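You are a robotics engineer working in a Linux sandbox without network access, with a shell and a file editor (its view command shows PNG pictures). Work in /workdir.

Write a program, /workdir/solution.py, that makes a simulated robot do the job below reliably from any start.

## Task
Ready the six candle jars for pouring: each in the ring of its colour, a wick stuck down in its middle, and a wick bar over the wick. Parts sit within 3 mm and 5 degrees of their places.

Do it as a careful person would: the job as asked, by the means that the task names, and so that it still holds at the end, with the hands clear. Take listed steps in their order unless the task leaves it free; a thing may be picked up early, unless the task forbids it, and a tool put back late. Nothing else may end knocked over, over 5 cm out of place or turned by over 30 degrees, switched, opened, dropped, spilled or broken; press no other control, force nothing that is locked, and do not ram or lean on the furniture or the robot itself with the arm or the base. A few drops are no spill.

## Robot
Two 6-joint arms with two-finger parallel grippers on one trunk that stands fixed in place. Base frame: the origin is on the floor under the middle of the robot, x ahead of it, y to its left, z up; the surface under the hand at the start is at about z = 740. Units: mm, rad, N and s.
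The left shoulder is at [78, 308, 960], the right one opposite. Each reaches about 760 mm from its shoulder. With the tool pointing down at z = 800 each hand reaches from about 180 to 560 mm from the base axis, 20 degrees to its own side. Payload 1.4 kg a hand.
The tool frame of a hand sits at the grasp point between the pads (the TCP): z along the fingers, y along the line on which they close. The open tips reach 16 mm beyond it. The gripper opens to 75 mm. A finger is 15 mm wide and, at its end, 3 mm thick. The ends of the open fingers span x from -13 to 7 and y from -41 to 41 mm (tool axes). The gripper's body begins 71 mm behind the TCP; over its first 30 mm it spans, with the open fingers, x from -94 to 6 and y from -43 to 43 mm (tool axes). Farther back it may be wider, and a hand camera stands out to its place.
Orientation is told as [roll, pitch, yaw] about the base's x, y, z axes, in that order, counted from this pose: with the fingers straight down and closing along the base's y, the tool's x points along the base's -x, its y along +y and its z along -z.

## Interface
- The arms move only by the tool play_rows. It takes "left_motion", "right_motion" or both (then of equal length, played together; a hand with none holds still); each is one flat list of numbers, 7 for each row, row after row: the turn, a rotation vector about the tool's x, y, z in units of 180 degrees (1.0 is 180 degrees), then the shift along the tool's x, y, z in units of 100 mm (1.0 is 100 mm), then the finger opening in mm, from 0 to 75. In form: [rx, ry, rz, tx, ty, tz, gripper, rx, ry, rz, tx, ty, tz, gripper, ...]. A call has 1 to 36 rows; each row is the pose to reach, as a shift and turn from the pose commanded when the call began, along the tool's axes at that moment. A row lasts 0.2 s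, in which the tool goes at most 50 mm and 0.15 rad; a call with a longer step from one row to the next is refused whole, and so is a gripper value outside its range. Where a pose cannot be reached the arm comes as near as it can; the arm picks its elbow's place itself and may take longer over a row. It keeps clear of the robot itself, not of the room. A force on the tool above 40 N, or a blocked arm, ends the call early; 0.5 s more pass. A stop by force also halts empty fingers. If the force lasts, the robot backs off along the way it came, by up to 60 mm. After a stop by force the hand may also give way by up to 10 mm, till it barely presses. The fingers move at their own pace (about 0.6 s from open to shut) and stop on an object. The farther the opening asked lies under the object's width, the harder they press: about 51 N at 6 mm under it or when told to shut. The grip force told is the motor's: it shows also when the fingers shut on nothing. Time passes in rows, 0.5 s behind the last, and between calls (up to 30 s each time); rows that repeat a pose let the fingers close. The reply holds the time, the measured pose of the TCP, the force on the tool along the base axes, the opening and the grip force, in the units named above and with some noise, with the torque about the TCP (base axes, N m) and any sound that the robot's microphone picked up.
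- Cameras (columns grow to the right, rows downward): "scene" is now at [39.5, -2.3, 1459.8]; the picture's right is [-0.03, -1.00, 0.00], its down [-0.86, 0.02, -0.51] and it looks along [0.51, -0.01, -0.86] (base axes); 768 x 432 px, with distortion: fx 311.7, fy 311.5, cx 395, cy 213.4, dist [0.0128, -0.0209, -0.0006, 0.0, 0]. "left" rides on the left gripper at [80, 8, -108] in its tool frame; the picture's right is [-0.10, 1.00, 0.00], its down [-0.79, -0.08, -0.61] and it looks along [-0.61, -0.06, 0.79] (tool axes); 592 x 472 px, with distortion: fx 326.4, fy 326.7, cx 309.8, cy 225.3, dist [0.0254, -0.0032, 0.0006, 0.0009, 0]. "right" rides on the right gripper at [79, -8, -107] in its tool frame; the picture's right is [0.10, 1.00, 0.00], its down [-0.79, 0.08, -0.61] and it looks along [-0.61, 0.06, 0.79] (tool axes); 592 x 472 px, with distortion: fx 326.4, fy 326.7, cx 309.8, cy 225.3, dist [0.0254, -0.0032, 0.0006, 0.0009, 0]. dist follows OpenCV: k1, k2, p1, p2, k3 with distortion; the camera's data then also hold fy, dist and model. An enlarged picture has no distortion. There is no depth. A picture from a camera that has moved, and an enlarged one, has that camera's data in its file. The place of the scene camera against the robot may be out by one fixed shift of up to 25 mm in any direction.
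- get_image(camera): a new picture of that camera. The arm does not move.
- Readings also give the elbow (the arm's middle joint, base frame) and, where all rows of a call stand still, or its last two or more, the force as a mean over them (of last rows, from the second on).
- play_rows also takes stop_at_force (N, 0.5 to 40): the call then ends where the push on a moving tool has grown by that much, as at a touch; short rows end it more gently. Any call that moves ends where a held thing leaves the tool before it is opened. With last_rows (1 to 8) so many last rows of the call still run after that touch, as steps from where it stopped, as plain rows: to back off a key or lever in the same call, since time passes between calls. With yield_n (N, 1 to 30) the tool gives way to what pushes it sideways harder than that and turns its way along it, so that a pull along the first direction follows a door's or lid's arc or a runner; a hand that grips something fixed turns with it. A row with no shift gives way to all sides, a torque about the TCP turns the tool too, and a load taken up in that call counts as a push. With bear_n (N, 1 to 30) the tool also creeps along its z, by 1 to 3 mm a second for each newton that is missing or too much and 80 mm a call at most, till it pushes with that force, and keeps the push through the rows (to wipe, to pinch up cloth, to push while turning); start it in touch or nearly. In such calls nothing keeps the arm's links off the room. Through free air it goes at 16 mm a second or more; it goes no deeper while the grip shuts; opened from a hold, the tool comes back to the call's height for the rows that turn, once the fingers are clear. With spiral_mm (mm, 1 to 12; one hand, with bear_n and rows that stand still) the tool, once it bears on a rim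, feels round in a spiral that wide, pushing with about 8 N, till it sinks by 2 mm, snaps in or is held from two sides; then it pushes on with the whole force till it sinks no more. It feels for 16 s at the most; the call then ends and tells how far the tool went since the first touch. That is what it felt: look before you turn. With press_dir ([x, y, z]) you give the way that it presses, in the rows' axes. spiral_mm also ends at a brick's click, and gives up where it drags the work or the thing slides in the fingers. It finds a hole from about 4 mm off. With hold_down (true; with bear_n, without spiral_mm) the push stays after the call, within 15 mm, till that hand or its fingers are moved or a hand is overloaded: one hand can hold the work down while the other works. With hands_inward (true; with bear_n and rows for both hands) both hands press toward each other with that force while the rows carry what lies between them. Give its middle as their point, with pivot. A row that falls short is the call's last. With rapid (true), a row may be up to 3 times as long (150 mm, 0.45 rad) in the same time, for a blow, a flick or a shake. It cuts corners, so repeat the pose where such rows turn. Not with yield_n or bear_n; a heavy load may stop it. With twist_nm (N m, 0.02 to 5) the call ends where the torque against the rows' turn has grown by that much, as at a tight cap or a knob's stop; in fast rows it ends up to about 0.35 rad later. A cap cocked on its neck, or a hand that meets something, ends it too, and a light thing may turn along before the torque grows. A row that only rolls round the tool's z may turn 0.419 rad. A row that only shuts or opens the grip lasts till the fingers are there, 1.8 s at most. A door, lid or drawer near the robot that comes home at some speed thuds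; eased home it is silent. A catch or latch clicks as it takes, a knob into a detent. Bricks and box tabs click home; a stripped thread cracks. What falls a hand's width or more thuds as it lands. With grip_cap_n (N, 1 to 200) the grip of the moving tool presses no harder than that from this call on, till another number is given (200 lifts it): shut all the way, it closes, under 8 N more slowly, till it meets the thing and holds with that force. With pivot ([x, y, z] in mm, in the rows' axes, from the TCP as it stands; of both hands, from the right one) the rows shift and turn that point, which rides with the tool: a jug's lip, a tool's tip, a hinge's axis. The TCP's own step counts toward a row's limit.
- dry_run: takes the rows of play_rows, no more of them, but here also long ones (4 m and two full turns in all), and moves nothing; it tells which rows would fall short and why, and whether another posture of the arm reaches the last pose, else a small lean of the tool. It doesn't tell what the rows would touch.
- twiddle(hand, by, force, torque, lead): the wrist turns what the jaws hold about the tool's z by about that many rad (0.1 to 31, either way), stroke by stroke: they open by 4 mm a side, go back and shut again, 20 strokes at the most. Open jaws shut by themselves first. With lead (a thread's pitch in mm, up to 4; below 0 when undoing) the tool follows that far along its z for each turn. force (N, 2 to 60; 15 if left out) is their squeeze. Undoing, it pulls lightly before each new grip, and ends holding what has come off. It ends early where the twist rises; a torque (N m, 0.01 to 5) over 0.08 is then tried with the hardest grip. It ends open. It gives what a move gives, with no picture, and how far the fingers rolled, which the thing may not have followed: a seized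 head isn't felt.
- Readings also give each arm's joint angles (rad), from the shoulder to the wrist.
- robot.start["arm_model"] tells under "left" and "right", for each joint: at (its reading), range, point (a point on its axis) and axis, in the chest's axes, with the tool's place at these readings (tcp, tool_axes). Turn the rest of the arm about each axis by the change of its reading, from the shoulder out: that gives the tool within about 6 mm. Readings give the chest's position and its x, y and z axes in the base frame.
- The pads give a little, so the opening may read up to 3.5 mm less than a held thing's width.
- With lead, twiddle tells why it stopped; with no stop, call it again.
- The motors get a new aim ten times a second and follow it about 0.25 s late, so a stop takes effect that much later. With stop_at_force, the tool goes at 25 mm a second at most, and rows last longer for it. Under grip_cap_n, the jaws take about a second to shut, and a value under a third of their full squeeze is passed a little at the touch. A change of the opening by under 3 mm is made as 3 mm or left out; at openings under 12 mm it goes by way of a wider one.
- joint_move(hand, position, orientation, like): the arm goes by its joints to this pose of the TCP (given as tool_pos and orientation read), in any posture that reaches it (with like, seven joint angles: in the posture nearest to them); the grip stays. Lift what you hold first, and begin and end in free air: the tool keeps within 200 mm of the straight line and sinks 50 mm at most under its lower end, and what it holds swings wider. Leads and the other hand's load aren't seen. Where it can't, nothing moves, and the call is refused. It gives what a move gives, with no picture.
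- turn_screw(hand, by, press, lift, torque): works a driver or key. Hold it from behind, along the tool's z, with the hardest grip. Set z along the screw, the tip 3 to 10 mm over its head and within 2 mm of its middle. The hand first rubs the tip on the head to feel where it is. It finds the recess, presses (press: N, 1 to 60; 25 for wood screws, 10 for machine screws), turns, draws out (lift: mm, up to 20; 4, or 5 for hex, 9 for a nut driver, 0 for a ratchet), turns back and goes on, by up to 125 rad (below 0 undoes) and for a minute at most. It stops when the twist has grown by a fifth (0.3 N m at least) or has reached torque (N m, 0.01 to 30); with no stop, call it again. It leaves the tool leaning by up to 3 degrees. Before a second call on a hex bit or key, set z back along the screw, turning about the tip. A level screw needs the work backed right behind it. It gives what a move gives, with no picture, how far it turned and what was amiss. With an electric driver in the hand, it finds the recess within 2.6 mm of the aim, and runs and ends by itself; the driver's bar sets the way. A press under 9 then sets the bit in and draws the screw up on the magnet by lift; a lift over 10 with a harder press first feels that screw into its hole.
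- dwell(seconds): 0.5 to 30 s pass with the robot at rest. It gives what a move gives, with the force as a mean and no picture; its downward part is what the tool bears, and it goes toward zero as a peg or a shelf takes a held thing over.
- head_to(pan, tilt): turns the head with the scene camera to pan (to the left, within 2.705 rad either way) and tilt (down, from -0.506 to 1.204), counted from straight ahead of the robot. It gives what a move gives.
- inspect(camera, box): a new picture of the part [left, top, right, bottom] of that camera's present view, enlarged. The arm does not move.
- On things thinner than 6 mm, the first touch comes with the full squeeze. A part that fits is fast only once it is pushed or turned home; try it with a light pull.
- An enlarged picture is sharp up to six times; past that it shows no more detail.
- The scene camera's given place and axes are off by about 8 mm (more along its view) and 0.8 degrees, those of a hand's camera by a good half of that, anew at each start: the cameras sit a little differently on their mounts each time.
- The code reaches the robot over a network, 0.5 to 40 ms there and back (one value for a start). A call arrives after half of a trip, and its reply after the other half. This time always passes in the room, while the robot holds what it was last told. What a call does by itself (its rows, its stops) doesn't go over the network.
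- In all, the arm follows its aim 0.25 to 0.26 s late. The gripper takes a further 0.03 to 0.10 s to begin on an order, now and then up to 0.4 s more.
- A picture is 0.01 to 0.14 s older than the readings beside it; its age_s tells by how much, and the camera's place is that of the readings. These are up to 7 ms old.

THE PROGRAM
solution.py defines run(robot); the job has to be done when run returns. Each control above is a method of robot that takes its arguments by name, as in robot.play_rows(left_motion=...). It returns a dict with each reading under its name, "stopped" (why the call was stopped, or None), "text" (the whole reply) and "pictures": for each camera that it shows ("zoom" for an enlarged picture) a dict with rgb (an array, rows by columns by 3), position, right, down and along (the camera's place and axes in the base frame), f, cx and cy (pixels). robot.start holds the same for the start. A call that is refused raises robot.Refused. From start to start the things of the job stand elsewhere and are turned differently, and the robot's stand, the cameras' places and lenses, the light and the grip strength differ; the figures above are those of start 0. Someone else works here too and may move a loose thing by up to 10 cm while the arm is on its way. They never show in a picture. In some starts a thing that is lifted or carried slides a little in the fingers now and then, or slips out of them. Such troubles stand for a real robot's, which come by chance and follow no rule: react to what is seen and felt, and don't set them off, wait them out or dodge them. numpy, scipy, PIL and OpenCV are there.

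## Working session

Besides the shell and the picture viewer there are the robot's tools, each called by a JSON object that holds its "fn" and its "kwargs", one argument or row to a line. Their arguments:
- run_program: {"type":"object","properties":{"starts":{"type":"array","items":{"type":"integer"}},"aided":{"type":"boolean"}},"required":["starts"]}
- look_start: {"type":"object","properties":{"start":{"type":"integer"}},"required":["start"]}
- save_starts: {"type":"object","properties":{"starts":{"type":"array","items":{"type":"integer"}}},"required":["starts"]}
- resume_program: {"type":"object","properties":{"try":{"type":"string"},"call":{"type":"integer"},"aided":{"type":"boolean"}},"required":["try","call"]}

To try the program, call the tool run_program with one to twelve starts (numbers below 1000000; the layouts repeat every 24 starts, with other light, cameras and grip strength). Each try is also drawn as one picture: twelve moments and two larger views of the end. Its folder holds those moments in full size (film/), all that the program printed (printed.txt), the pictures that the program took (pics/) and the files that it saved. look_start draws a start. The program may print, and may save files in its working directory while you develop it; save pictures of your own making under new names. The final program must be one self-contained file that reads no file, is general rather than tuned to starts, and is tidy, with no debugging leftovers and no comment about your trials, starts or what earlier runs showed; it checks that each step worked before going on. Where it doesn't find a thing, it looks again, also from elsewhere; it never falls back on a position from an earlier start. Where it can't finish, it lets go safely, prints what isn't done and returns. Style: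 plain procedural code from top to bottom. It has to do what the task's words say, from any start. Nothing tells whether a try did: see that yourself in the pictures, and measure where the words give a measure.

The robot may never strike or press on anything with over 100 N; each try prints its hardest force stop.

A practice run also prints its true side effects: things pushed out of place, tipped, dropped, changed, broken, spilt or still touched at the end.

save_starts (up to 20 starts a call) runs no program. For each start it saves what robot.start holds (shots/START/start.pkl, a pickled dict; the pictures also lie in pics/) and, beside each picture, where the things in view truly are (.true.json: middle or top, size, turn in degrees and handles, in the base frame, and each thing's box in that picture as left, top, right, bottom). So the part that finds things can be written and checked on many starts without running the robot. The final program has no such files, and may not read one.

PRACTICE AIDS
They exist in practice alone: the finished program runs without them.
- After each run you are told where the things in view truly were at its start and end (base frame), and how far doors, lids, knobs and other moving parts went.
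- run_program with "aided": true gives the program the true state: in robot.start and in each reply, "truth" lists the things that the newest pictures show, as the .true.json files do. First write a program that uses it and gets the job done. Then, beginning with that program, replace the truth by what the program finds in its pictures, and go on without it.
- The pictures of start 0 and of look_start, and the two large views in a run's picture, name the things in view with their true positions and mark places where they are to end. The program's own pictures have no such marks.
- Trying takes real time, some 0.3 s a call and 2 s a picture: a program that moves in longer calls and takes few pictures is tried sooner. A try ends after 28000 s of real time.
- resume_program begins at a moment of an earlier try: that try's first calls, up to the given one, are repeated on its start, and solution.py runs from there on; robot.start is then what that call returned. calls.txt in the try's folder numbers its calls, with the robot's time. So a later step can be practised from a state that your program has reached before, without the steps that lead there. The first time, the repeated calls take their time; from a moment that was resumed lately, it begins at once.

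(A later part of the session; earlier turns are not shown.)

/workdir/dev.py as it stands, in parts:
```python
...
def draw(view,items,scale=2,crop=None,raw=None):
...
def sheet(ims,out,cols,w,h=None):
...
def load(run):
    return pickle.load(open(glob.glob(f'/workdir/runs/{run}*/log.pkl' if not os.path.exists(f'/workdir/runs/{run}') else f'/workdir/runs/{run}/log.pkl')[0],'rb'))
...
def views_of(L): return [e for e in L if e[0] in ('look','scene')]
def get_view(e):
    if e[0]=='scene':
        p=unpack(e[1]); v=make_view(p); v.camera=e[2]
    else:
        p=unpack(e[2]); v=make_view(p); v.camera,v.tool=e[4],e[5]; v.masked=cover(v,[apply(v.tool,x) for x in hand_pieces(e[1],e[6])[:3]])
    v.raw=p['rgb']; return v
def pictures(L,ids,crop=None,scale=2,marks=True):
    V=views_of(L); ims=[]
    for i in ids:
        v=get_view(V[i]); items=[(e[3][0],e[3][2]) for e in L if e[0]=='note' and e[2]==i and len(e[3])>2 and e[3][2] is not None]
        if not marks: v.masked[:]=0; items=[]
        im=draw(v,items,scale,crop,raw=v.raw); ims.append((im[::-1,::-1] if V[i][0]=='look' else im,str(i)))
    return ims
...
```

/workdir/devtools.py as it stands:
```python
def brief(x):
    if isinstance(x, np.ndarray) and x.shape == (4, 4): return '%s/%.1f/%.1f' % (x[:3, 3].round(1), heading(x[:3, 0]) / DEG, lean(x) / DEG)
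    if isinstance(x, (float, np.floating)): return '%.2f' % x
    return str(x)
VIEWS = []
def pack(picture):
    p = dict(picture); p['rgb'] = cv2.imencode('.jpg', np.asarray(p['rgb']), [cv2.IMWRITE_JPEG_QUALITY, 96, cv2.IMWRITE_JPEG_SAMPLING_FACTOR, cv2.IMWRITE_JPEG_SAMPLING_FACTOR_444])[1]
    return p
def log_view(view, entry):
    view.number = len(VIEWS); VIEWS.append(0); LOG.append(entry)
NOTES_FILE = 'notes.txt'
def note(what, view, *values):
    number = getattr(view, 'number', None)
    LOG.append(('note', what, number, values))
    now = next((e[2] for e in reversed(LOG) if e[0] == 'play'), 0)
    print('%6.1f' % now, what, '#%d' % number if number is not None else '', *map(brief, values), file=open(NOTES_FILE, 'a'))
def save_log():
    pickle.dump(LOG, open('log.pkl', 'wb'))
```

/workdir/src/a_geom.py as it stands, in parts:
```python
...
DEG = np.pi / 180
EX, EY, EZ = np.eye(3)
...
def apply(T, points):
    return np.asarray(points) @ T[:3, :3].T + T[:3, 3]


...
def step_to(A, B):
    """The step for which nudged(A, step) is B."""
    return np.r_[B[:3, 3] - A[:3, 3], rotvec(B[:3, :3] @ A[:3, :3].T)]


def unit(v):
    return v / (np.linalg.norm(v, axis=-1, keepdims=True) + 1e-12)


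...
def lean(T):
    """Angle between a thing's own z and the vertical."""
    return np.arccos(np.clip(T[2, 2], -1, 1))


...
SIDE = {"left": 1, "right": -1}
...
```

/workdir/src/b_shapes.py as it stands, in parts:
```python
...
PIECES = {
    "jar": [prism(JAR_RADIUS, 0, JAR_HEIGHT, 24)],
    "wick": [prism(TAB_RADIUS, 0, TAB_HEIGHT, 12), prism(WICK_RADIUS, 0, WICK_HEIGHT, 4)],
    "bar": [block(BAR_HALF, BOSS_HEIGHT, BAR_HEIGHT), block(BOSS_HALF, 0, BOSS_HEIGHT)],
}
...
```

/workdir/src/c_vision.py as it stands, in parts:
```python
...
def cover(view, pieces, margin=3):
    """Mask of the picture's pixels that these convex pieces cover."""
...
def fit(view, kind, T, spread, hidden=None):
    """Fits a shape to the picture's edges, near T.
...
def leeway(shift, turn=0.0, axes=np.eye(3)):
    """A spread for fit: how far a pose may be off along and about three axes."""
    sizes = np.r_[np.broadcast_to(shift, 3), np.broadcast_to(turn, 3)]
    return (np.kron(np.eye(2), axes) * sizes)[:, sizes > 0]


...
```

View /workdir/v/a.png

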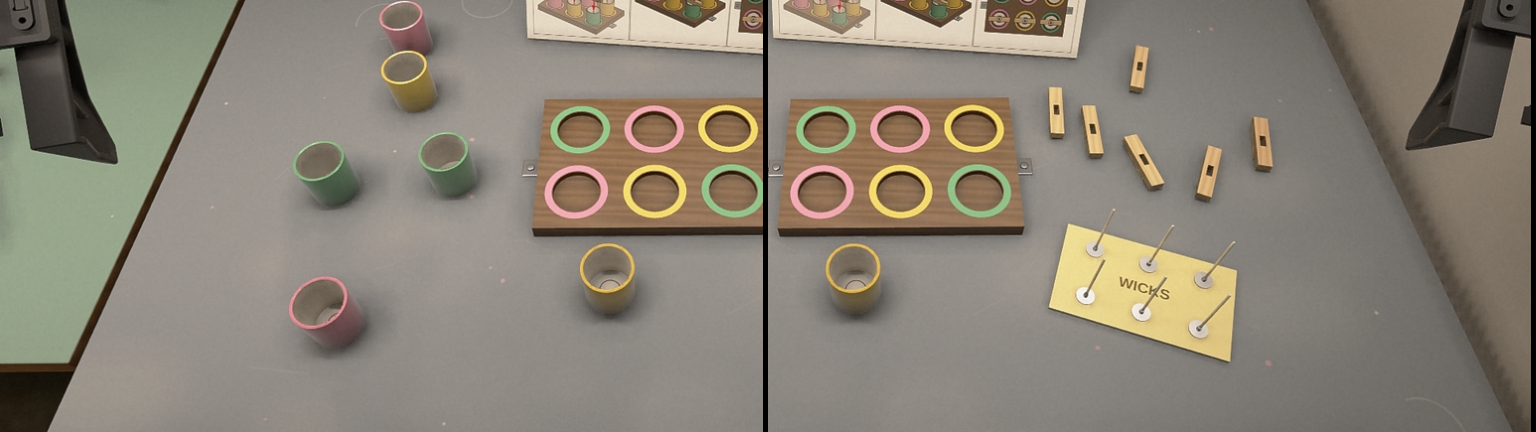

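```bash
cd /workdir && grep -E "CHECK  wick|sunk|aimed|press|eased" runs/019_start1/notes.txt | tail -34 | cut -c1-100; python3 - <<'EOF'
from dev import *
L=load('019_start1'); V=views_of(L)
ids=[e[2] for e in L if e[0]=='note' and e[1]=='seat' and e[3][0]=='wick' and V[e[2]][0]=='look']
print(ids)
ims=pictures(L,ids,crop=12,scale=4)
sheet(ims,'v/a.png',3,500,500)
EOF
```

```text
 192.8 sunk  [-0.91  0.67 -2.7 ] 0.71
 222.5 aimed  0.46 [ 1.57 -1.26  6.35]
 223.8 sunk  [-1.35  1.09 -3.01] 0.56
 254.2 aimed  0.88 [ 2.9  -2.18  9.77]
 255.5 sunk  [-0.46  1.45 -3.89] 1.06
 286.4 aimed  0.70 [ 3.23 -2.05 10.05]
 287.8 sunk  [ 3.52 -1.37  2.94] 0.27
 290.5 press  [560.19  80.68 754.26] [ 1.1 -1.5  9.6]
 291.8 eased  [562.62  80.91 757.25] [-5.4  1.7  2.8]
 294.7 CHECK  wick 0 0.54
 320.6 aimed  0.26 [2.23 1.15 7.14]
 322.0 sunk  [3.09 1.43 3.43] 0.60
 324.7 press  [559.32 -11.32 755.75] [0.5 0.6 6.7]
 326.0 eased  [561.08 -10.61 758.18] [-4.1 -3.   0.1]
 328.9 CHECK  wick 1 0.41
 354.2 aimed  0.78 [ 4.35  1.27 12.26]
 355.5 sunk  [ 0.63 -0.24 -0.29] 0.28
 358.2 press  [ 558.26 -102.41  756.35] [0.8 0.1 8.8]
 359.6 eased  [ 559.04 -102.29  758.42] [-6.9 -2.8 -0.6]
 362.5 CHECK  wick 2 0.50
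 387.1 aimed  0.10 [1.72 1.8  7.18]
 388.2 sunk  [0.45 0.44 0.35] 0.39
 390.9 press  [467.68  79.51 755.01] [-2.8 -2.3  8.8]
 392.3 eased  [469.18  80.6  758.15] [0.8 0.8 1.8]
 395.1 CHECK  wick 3 0.49
 420.0 aimed  1.09 [ 3.67  3.29 10.91]
 421.4 sunk  [ 1.25  1.38 -0.25] 0.23
 424.1 press  [466.66  -9.51 756.3 ] [-0.3  0.   8.1]
 425.6 eased  [468.15  -8.59 758.34] [ 3.4  3.2 -0.2]
 428.4 CHECK  wick 4 0.89
 451.7 aimed  0.76 [2.56 2.6  8.86]
 453.0 sunk  [0.95 1.42 0.37] 0.39
 455.7 press  [466.52  -9.42 756.34] [-0.2 -0.7  9.3]
 457.1 eased  [467.81  -9.05 758.08] [-2.3 -1.9  1.1]
[68, 74, 80, 86, 92, 98]
```

View /workdir/v/a.png

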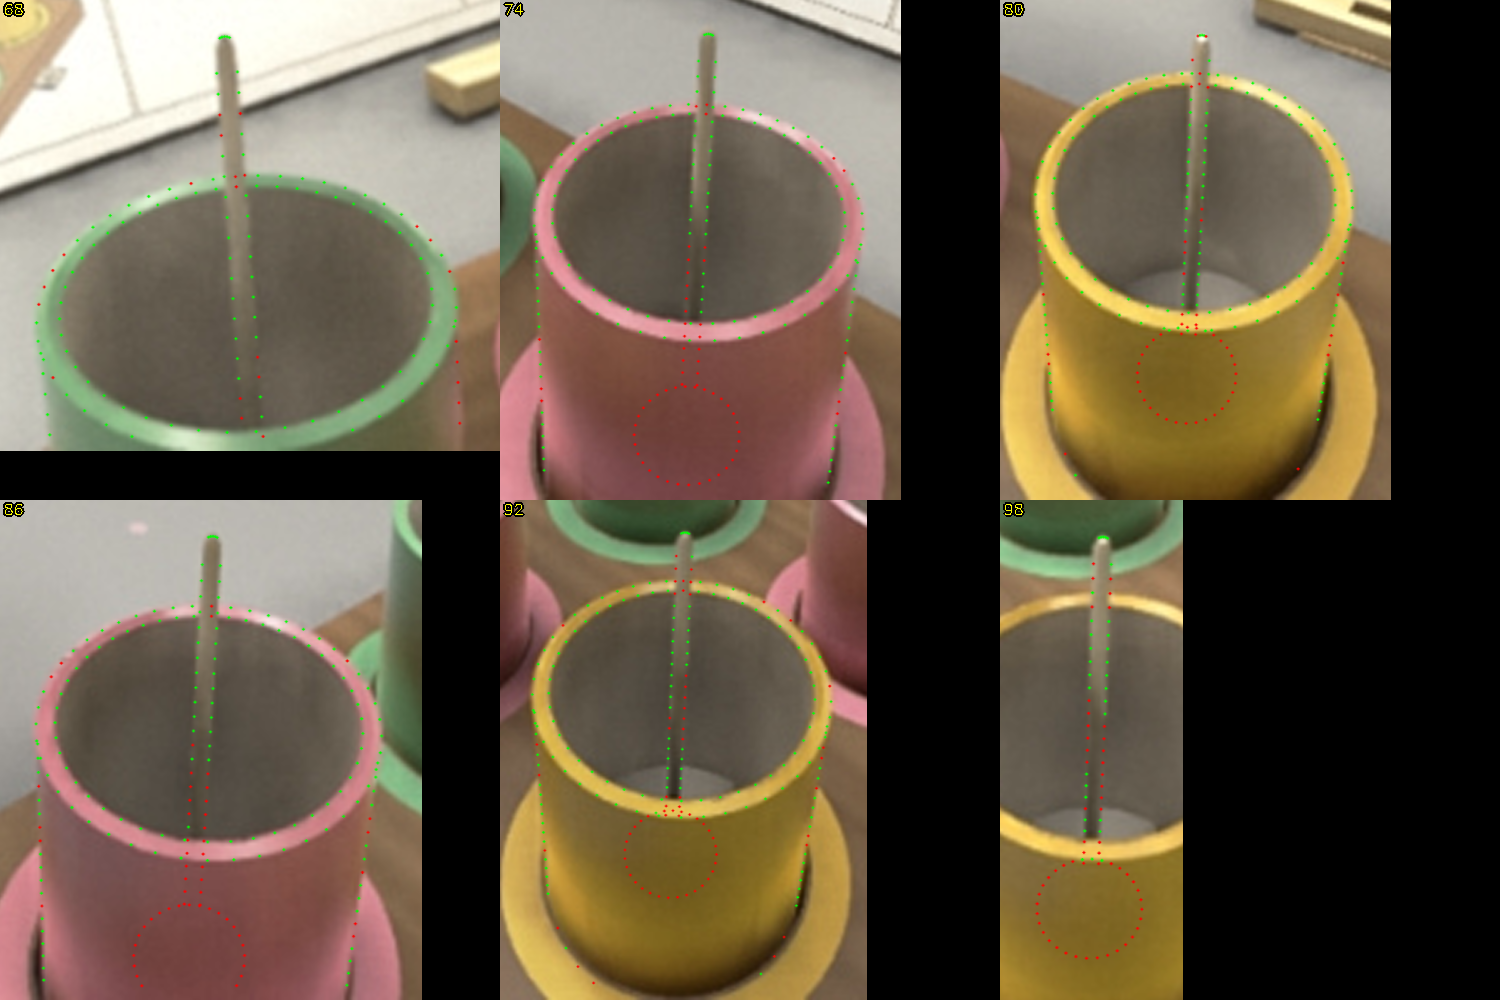

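```bash
cd /workdir && python3 - <<'EOF'
from dev import *
L=load('019_start1')
idx=[i for i,e in enumerate(L) if e[0]=='note' and e[1]=='press']
for i in idx:
    j=i
    while not (L[j][0]=='note' and L[j][1]=='aimed'): j-=1
    k=j-1
    while L[k][0]!='play': k-=1
    q0=L[k][4]
    print('--',L[k][1],'q',q0.round(2),'aimed',L[j][3][1])
    for e in L[k:i+5]:
        if e[0]=='play': print('   t%.1f'%e[2],'dq',((e[4]-q0)*1e3).round(1),'cmd-q',((e[3]-e[4])*1e3).round(0),'F',e[5],'w',e[6])
        elif e[0]=='note' and e[1]=='sunk': print('   sunk',e[3][0])
EOF
```

```text
-- left q [-0.44  0.67  0.13 -1.68  0.04 -0.04] aimed [ 3.23 -2.05 10.05]
   t286.4 dq [0. 0. 0. 0. 0. 0.] cmd-q [  0.  -1.   1. -13.   9.  -1.] F [-3.4  2.5 -0.1] w 1.8
   t287.8 dq [ -1.3  16.9  -0.1 -12.2   3.2  -0.1] cmd-q [ 1. 21.  1.  5. -2. -1.] F [-5.6  2.1  3. ] w 1.8
   sunk [ 3.52 -1.37  2.94]
   t290.5 dq [-3.5 21.  -0.5 -7.3  0.1  2. ] cmd-q [  1.  61.  45. 130.   1.  -3.] F [ 1.1 -1.5  9.6] w 1.8
   t291.8 dq [-3.4 17.7 -3.7 -7.8  5.2 -0. ] cmd-q [ 2.  9. 11. 10. -1. -1.] F [-5.4  1.7  2.8] w 1.8
   t292.9 dq [-1.3 16.9 -2.1 -9.9  3.2 -0.1] cmd-q [-1. 10.  9. 12.  1. -1.] F [-0.4  0.5  0.9] w 15.7
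   t294.7 dq [ -1.3 -87.8 -86.7 178.6   3.2  -1. ] cmd-q [  1. -18. -23.  19.   0.  -1.] F [-0.4 -0.1 -2.9] w 15.7
-- right q [ 0.55  0.99 -0.58 -1.02 -0.04  0.01] aimed [2.23 1.15 7.14]
   t320.6 dq [0. 0. 0. 0. 0. 0.] cmd-q [ 2. -2. -2. -6.  6. -1.] F [-4.1 -3.2 -0.8] w 1.8
   t322.0 dq [-1.6  9.3 -2.8 -5.9 -0.2  1. ] cmd-q [ 2. 22. -1.  6. -0.  0.] F [1.1 1.  2.6] w 1.8
   sunk [3.09 1.43 3.43]
   t324.7 dq [-1.3 17.7 -1.3  2.8  0.9  1. ] cmd-q [ 2. 62. 38. 86. -3.  2.] F [0.5 0.6 6.7] w 1.8
   t326.0 dq [-2.4 14.4 -2.2 -0.4 -0.4  1.1] cmd-q [ 2.  5.  2.  9. -1.  1.] F [-4.1 -3.   0.1] w 1.8
   t327.2 dq [-2.4 14.2 -2.2 -0.3 -0.4  1.1] cmd-q [ 2.  5.  2.  9. -1.  1.] F [-1.8 -0.9  1.1] w 15.7
   t328.9 dq [  -4.6  -14.5 -188.7  216.6    0.1    5. ] cmd-q [ -3. -15. -26.  19.   7.   5.] F [-0.2 -0.1 -2.2] w 15.7
-- right q [ 0.4   0.92 -0.51 -0.88 -0.05  0.01] aimed [ 4.35  1.27 12.26]
   t354.2 dq [0. 0. 0. 0. 0. 0.] cmd-q [-1. -1. -4.  5.  1. -1.] F [-4.  -3.1 -1.1] w 1.4
   t355.5 dq [-1.9 28.1 -7.8  4.6  1.1  2. ] cmd-q [ 1. 14.  3. -6. -3. -3.] F [-10.5  -3.9  -0.4] w 1.4
   sunk [ 0.63 -0.24 -0.29]
   t358.2 dq [-2.2 30.3 -5.2  5.1  0.9  2. ] cmd-q [ 0. 63. 31. 57. -2. -0.] F [0.8 0.1 8.8] w 1.4
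   t359.6 dq [-2.7 27.7 -8.1  7.5  0.1  2. ] cmd-q [ 0. 10.  1.  5. -1. -1.] F [-6.9 -2.8 -0.6] w 1.4
   t360.7 dq [-2.9 27.4 -7.8  7.   1.   4. ] cmd-q [ 1. 10.  1.  5. -2. -3.] F [-3.  -1.   0.3] w 16.4
   t362.5 dq [  -4.1    3.3 -222.8  241.     0.7    4.1] cmd-q [ -1. -17.  -3.   3.   0.   1.] F [ 3.4  0.6 -1.6] w 16.4
-- right q [ 0.77  0.88 -0.37 -1.12 -0.05  0.01] aimed [1.72 1.8  7.18]
   t387.1 dq [0. 0. 0. 0. 0. 0.] cmd-q [-1.  3. -6.  6. -1.  0.] F [ 4.8  5.2 -0.2] w 1.8
   t388.2 dq [ 1.  11.9  2.4 -4.5 -0.   0. ] cmd-q [-2. 23. -9.  5. -1.  0.] F [-2.7 -1.2  1.2] w 1.8
   sunk [0.45 0.44 0.35]
   t390.9 dq [ 1.3 14.3  6.4 -2.7  3.1 -0. ] cmd-q [-0. 68. 32. 94. -3. -0.] F [-2.8 -2.3  8.8] w 1.8
   t392.3 dq [-0.5 10.8  2.3 -1.6  1.9  0. ] cmd-q [ 0. 14.  0. 12. -2. -0.] F [0.8 0.8 1.8] w 1.8
   t393.4 dq [-0.3 11.2  2.3 -1.4  1.9  0. ] cmd-q [ 0. 14.  0. 12. -2. -0.] F [-2.2 -0.6 -0.1] w 15.7
   t395.1 dq [  -3.8  -30.9 -172.3  218.7    3.     2. ] cmd-q [ -4. -24.   0.   1.   7.   6.] F [ 1.9  3.4 -1.7] w 15.7
-- right q [ 0.64  0.76 -0.21 -1.02 -0.05  0.01] aimed [ 3.67  3.29 10.91]
   t420.0 dq [0. 0. 0. 0. 0. 0.] cmd-q [ 2.  4. -7.  8. -1. -1.] F [ 1.3 -0.2  0.5] w 1.8
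   t421.4 dq [ 0.2 26.5 -6.   0.9  0.1 -0. ] cmd-q [ 1. 19. -0. -0.  0. -2.] F [-6.8 -5.4  1.4] w 1.8
   sunk [ 1.25  1.38 -0.25]
   t424.1 dq [ 0.3 29.6 -8.   7.6  1.1 -0. ] cmd-q [ 2. 61. 33. 53. -1. -2.] F [-0.3  0.   8.1] w 1.8
   t425.6 dq [-0.8 25.3 -7.1  3.4  0.4 -0.1] cmd-q [ 2. 14.  1.  7. -0. -2.] F [ 3.4  3.2 -0.2] w 1.8
   t426.7 dq [ 0.9 25.7 -6.8  3.4  0.3 -0.1] cmd-q [ 1. 14.  0.  7.  0. -2.] F [ 0.  -0.5  1.1] w 15.7
   t428.4 dq [  -1.3  -22.9 -166.2  216.8    0.2    0.9] cmd-q [ -3. -24.  -8.   8.   9.   5.] F [-5.2 -3.4 -2.8] w 15.7
-- right q [ 0.64  0.75 -0.2  -1.04 -0.04  0.01] aimed [2.56 2.6  8.86]
   t451.7 dq [0. 0. 0. 0. 0. 0.] cmd-q [  2.  -1.   3. -11.   6.   0.] F [ 0.5 -0.9  0.3] w 1.8
   t453.0 dq [-0.7 17.6  1.  -5.9  0.4 -0.1] cmd-q [ 2. 19.  1.  1. -1.  0.] F [1.9 1.4 3.5] w 1.8
   sunk [0.95 1.42 0.37]
   t455.7 dq [ 2.5 20.8  1.9 -5.   0.5 -0.1] cmd-q [-1. 56. 39. 56. -2.  1.] F [-0.2 -0.7  9.3] w 1.8
   t457.1 dq [ 1.4 17.   2.9 -7.8 -1.6 -0.1] cmd-q [-1.  9.  6.  6.  1.  0.] F [-2.3 -1.9  1.1] w 1.8
   t458.2 dq [ 0.2 16.3  9.6 -8.6  0.1 -0. ] cmd-q [ 0.  9. -1.  7. -0.  0.] F [0.4 0.5 0.9] w 15.7
   t459.9 dq [  -4.2  -50.  -123.7  188.3    2.6    4.8] cmd-q [ -1. -12. -26.  20.   6.   3.] F [ 4.1  3.2 -1.7] w 15.7
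```

```bash
cd /workdir && python3 - <<'EOF'
from dev import *
L=load('019_start1'); V=views_of(L)
ids=[]
for e in L:
    if e[0]=='note' and e[2] is not None and V[e[2]][0]=='look' and e[1] in('seat','held') and e[2]>60:
        k,T,S,sup,cnt=e[3][:5]
        print(e[1],e[2],k,'d',(S-T)[:3,3].round(1),'lean %.1f'%(lean(S)/DEG),'%.2f'%sup,cnt)
        if e[1]=='held' and e[2] not in ids: ids.append(e[2])
sheet(pictures(L,ids[:3],crop=12,scale=3),'v/a.png',3,500,800)
EOF
```

```text
held 61 jar d [-1.2  0.2 -0.5] lean 1.2 0.77 94
held 61 jar d [-1.4  0.4 -0.2] lean 1.1 0.84 94
seat 62 jar d [-1.3 -0.2 -0.1] lean 0.3 0.80 138
held 67 wick d [ 0.7 -0.8  0.9] lean 0.4 0.83 60
held 67 wick d [ 0.1 -0.5  1.3] lean 0.9 0.78 60
seat 67 jar d [-2.4  1.5 -4. ] lean 0.3 0.84 69
seat 68 wick d [ 1.4 -0.5  0.3] lean 0.3 0.82 40
seat 68 jar d [-0.1 -0.3 -0.3] lean 0.0 0.84 101
held 73 wick d [0.2 0.2 0.3] lean 0.8 0.86 58
held 73 wick d [ 0.3  0.2 -0.4] lean 5.4 0.87 60
seat 73 jar d [0.4 0.7 0.4] lean 0.2 0.92 115
seat 74 wick d [0.6 1.3 0.1] lean 0.2 0.78 41
seat 74 jar d [0.1 0.6 1.2] lean 0.2 0.93 136
held 79 wick d [0.6 0.4 0.5] lean 0.5 0.83 58
held 79 wick d [-0.2  0.   1.5] lean 0.9 0.86 58
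seat 79 jar d [-0.1  1.7  0.6] lean 0.3 0.92 128
seat 80 wick d [0.8 2.3 0.1] lean 0.2 0.80 45
seat 80 jar d [-0.   1.9  1.4] lean 0.1 0.91 138
held 85 wick d [0.3 0.  0.4] lean 0.2 0.92 60
held 85 wick d [-0.8 -1.1  1.6] lean 0.3 0.92 60
seat 85 jar d [ 0.5 -1.6 -0.5] lean 0.3 0.91 124
seat 86 wick d [-0.4 -0.3 -0. ] lean 0.1 0.76 41
seat 86 jar d [ 0.2 -1.5  0.9] lean 0.2 0.94 133
held 91 wick d [0.  0.4 0.5] lean 0.4 0.88 58
held 91 wick d [-1.3 -0.8  2.4] lean 0.3 0.89 56
seat 91 jar d [-0.7  0.2 -0.2] lean 0.2 0.92 132
seat 92 wick d [0.6 2.6 0.2] lean 0.2 0.67 49
seat 92 jar d [-0.8  0.4  1. ] lean 0.2 0.88 141
held 97 wick d [-1.  -0.6  0.1] lean 0.6 0.90 61
held 97 wick d [-2.  -1.5  1.5] lean 0.5 0.92 60
seat 97 jar d [-0.9 -0.6 -0.2] lean 0.3 0.94 136
seat 98 wick d [0.5 2.5 0.1] lean 0.2 0.60 47
```

View /workdir/v/a.png

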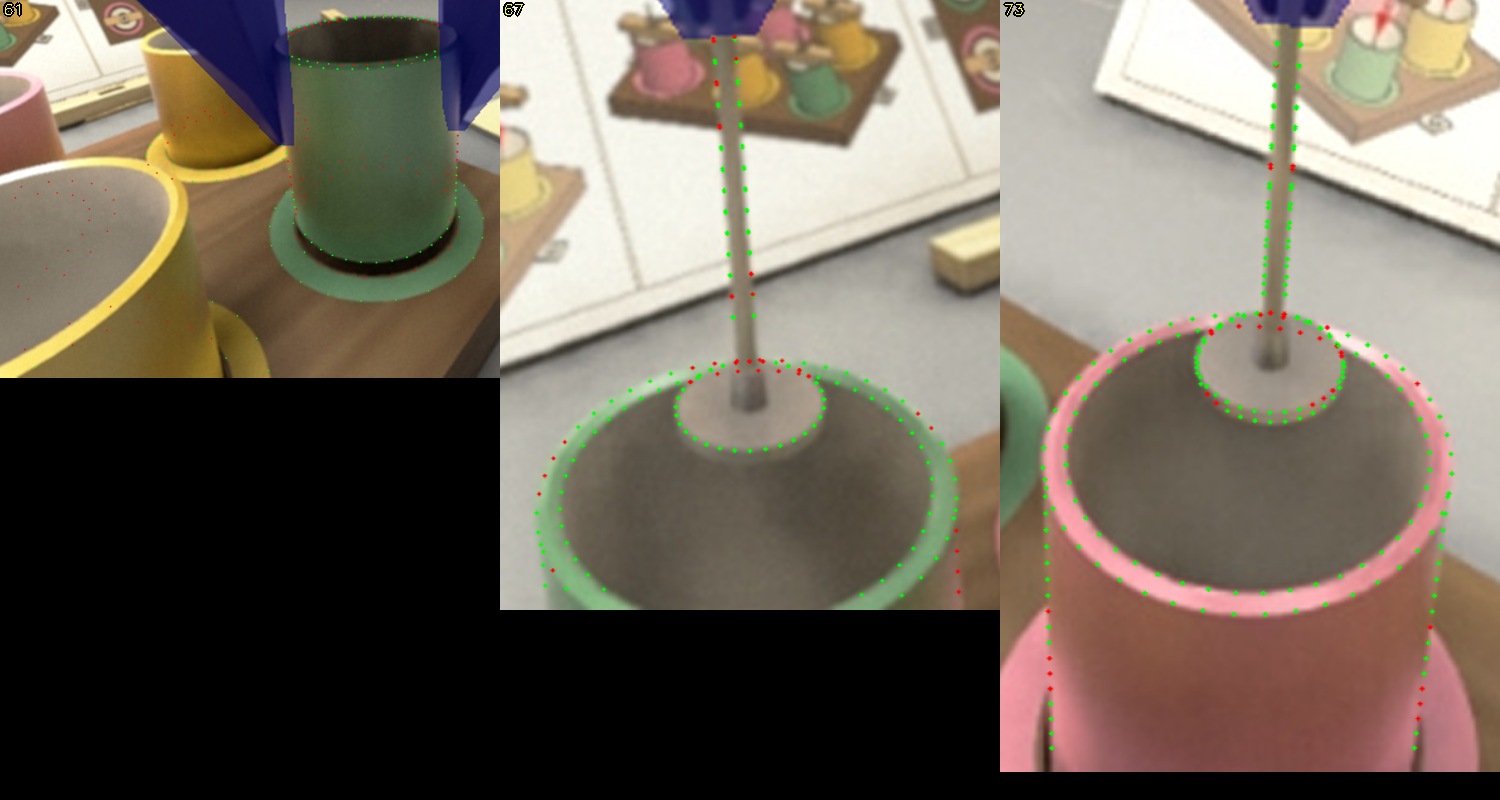

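```bash
cd /workdir && python3 - <<'EOF'
from dev import *
L=load('019_start1'); V=views_of(L)
for hand in SIDE:
    M=[(i,e[3]['mount'],e[2].get('age_s')) for i,e in enumerate(V) if e[0]=='look' and e[1]==hand]
    D=np.array([step_to(M[0][1],m) for i,m,a in M]); D-=np.median(D,0); D[:,3:]*=1e3
    print(hand,D.std(0),np.abs(D).max(0)); print([(i,d.round(1)) for (i,m,a),d in zip(M,D) if i==67 or np.abs(d[:3]).max()>0.6])
print(V[67][2].keys())
v=get_view(V[67]); e=[e for e in L if e[0]=='note' and e[1]=='seat' and e[2]==67][0]; T=e[3][1]
w=[e for e in L if e[0]=='note' and e[1]=='held' and e[2]==67][0][3][2]
v.masked|=cover(v,[apply(w,p) for p in PIECES['wick']])
ims=[]
for name,T2 in (('prior',T),('fit',e[3][2]),('flat',fit(v,'jar',T,leeway((2,2,0.01),0)).pose)):
    ims.append((draw(v,[('jar',T2)],4,14,raw=v.raw)[::-1,::-1],name+str((T2-T)[:3,3].round(1))))
sheet(ims,'v/a.png',3,520,330)
EOF
grep -m3 get_image -A1 runs/019_start1/calls.txt; sed -n 1,3p runs/019_start1/calls.txt | cut -c1-200
```

```text
left [0.34 0.41 0.2  0.61 0.71 0.51] [0.79 1.15 0.57 1.37 1.38 1.48]
[(2, array([ 0.6,  0.7, -0.6,  1. ,  1.4, -0.2])), (3, array([0.1, 1.2, 0. , 0.7, 0.2, 0.3])), (6, array([-0.8,  0.4,  0. ,  0.9, -0.4, -0.3])), (8, array([ 0.7, -0.4,  0. , -0. , -1. ,  0.6])), (9, array([ 0.6, -0.7,  0.1, -0.4, -0.4, -0. ])), (11, array([ 0.8, -0.5, -0.3,  0.9, -1.4, -0.3])), (59, array([ 0.4, -0.7, -0.2,  0. , -0. ,  0.8])), (67, array([ 0. , -0.1,  0.1,  0.1, -0.9, -0.6]))]
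right [0.25 0.2  0.18 0.57 0.59 0.64] [0.58 0.48 0.43 1.5  1.77 1.44]
[]
dict_keys(['position', 'right', 'down', 'along', 'f', 'cx', 'cy', 'fy', 'dist', 'model', 'age_s', 'rgb'])
6 7.3 s get_image
7 8.1 s inspect
--
9 12.7 s get_image
10 14.7 s play_rows
11 14.7 s get_image
12 17.8 s play_rows
1 0.8 s joint_move
2 3.3 s play_rows
3 4.0 s joint_move
```

View /workdir/v/a.png

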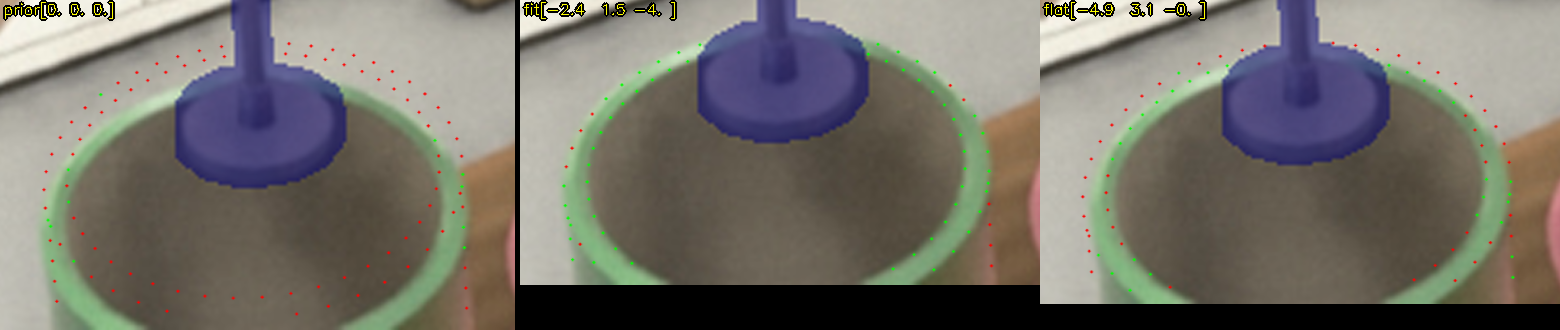

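```bash
cd /workdir && python3 - <<'EOF'
from dev import *
L=load('019_start1'); V=views_of(L)
last=None
for i,e in enumerate(L):
    if e[0]=='note' and e[2] is not None and V[e[2]][0]=='look' and (e[1]=='board' or e[1]=='seat' and e[3][0]=='jar'):
        k,T,S,sup,cnt=e[3][:5]; v=V[e[2]]; d=(S-T)[:3,3]
        ray=unit(T[:3,3]+[0,0,60*(k=='jar')]-v[4][:3,3]); up=unit(np.cross(np.cross(ray,EZ),ray))
        print(e[2],k,'age %.2f'%v[2]['age_s'],'up %.1f'%(d@up),'ray %.1f'%(d@ray),end=' | ')
EOF
sed -n '/^19[0-9] /p;/^20[0-9] /p' runs/019_start1/calls.txt | tr '\n' ';'
```

```text
25 board age 0.12 up -0.2 ray -0.5 | 26 board age 0.11 up -1.0 ray 0.1 | 27 jar age 0.10 up -0.8 ray -0.6 | 27 board age 0.10 up -0.0 ray -0.1 | 32 board age 0.13 up -1.0 ray 0.1 | 33 board age 0.12 up -1.5 ray 0.3 | 34 jar age 0.11 up 0.2 ray 0.3 | 34 board age 0.11 up 0.0 ray -0.5 | 39 board age 0.12 up -0.2 ray 0.2 | 40 board age 0.12 up 0.8 ray 0.4 | 41 jar age 0.10 up 1.4 ray 0.6 | 41 board age 0.10 up 1.5 ray -0.0 | 46 board age 0.10 up -0.5 ray 0.3 | 47 board age 0.11 up -2.4 ray 0.8 | 48 jar age 0.12 up 0.5 ray -0.2 | 48 board age 0.12 up 0.6 ray -0.2 | 53 board age 0.11 up -0.9 ray 0.2 | 54 board age 0.11 up -0.5 ray 0.2 | 55 jar age 0.12 up -0.6 ray -0.5 | 55 board age 0.12 up -0.0 ray -0.4 | 60 board age 0.12 up -0.1 ray 0.2 | 61 board age 0.12 up -0.9 ray 0.2 | 62 jar age 0.12 up -0.5 ray -0.6 | 62 board age 0.12 up -0.9 ray -0.8 | 67 jar age 0.11 up -4.9 ray -0.1 | 68 jar age 0.13 up -0.2 ray 0.2 | 73 jar age 0.11 up 0.8 ray 0.3 | 74 jar age 0.10 up 1.1 ray -0.5 | 79 jar age 0.12 up 0.9 ray 0.0 | 80 jar age 0.10 up 1.6 ray -0.5 | 85 jar age 0.12 up -1.0 ray -0.3 | 86 jar age 0.10 up 0.0 ray -1.3 | 91 jar age 0.12 up -0.4 ray -0.1 | 92 jar age 0.10 up 0.4 ray -1.0 | 97 jar age 0.10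 up -0.9 ray -0.6 | 190 257.4 s play_rows;191 258.9 s play_rows;192 258.9 s get_image;193 263.9 s play_rows;194 264.7 s joint_move;195 264.7 s inspect;196 265.4 s inspect;197 265.4 s inspect;198 273.0 s play_rows;199 273.0 s get_image;200 274.5 s play_rows;201 275.4 s play_rows;202 276.7 s play_rows;203 277.9 s play_rows;204 279.4 s play_rows;205 283.5 s play_rows;206 283.6 s get_image;207 285.5 s play_rows;208 286.4 s play_rows;209 287.8 s play_rows;
```

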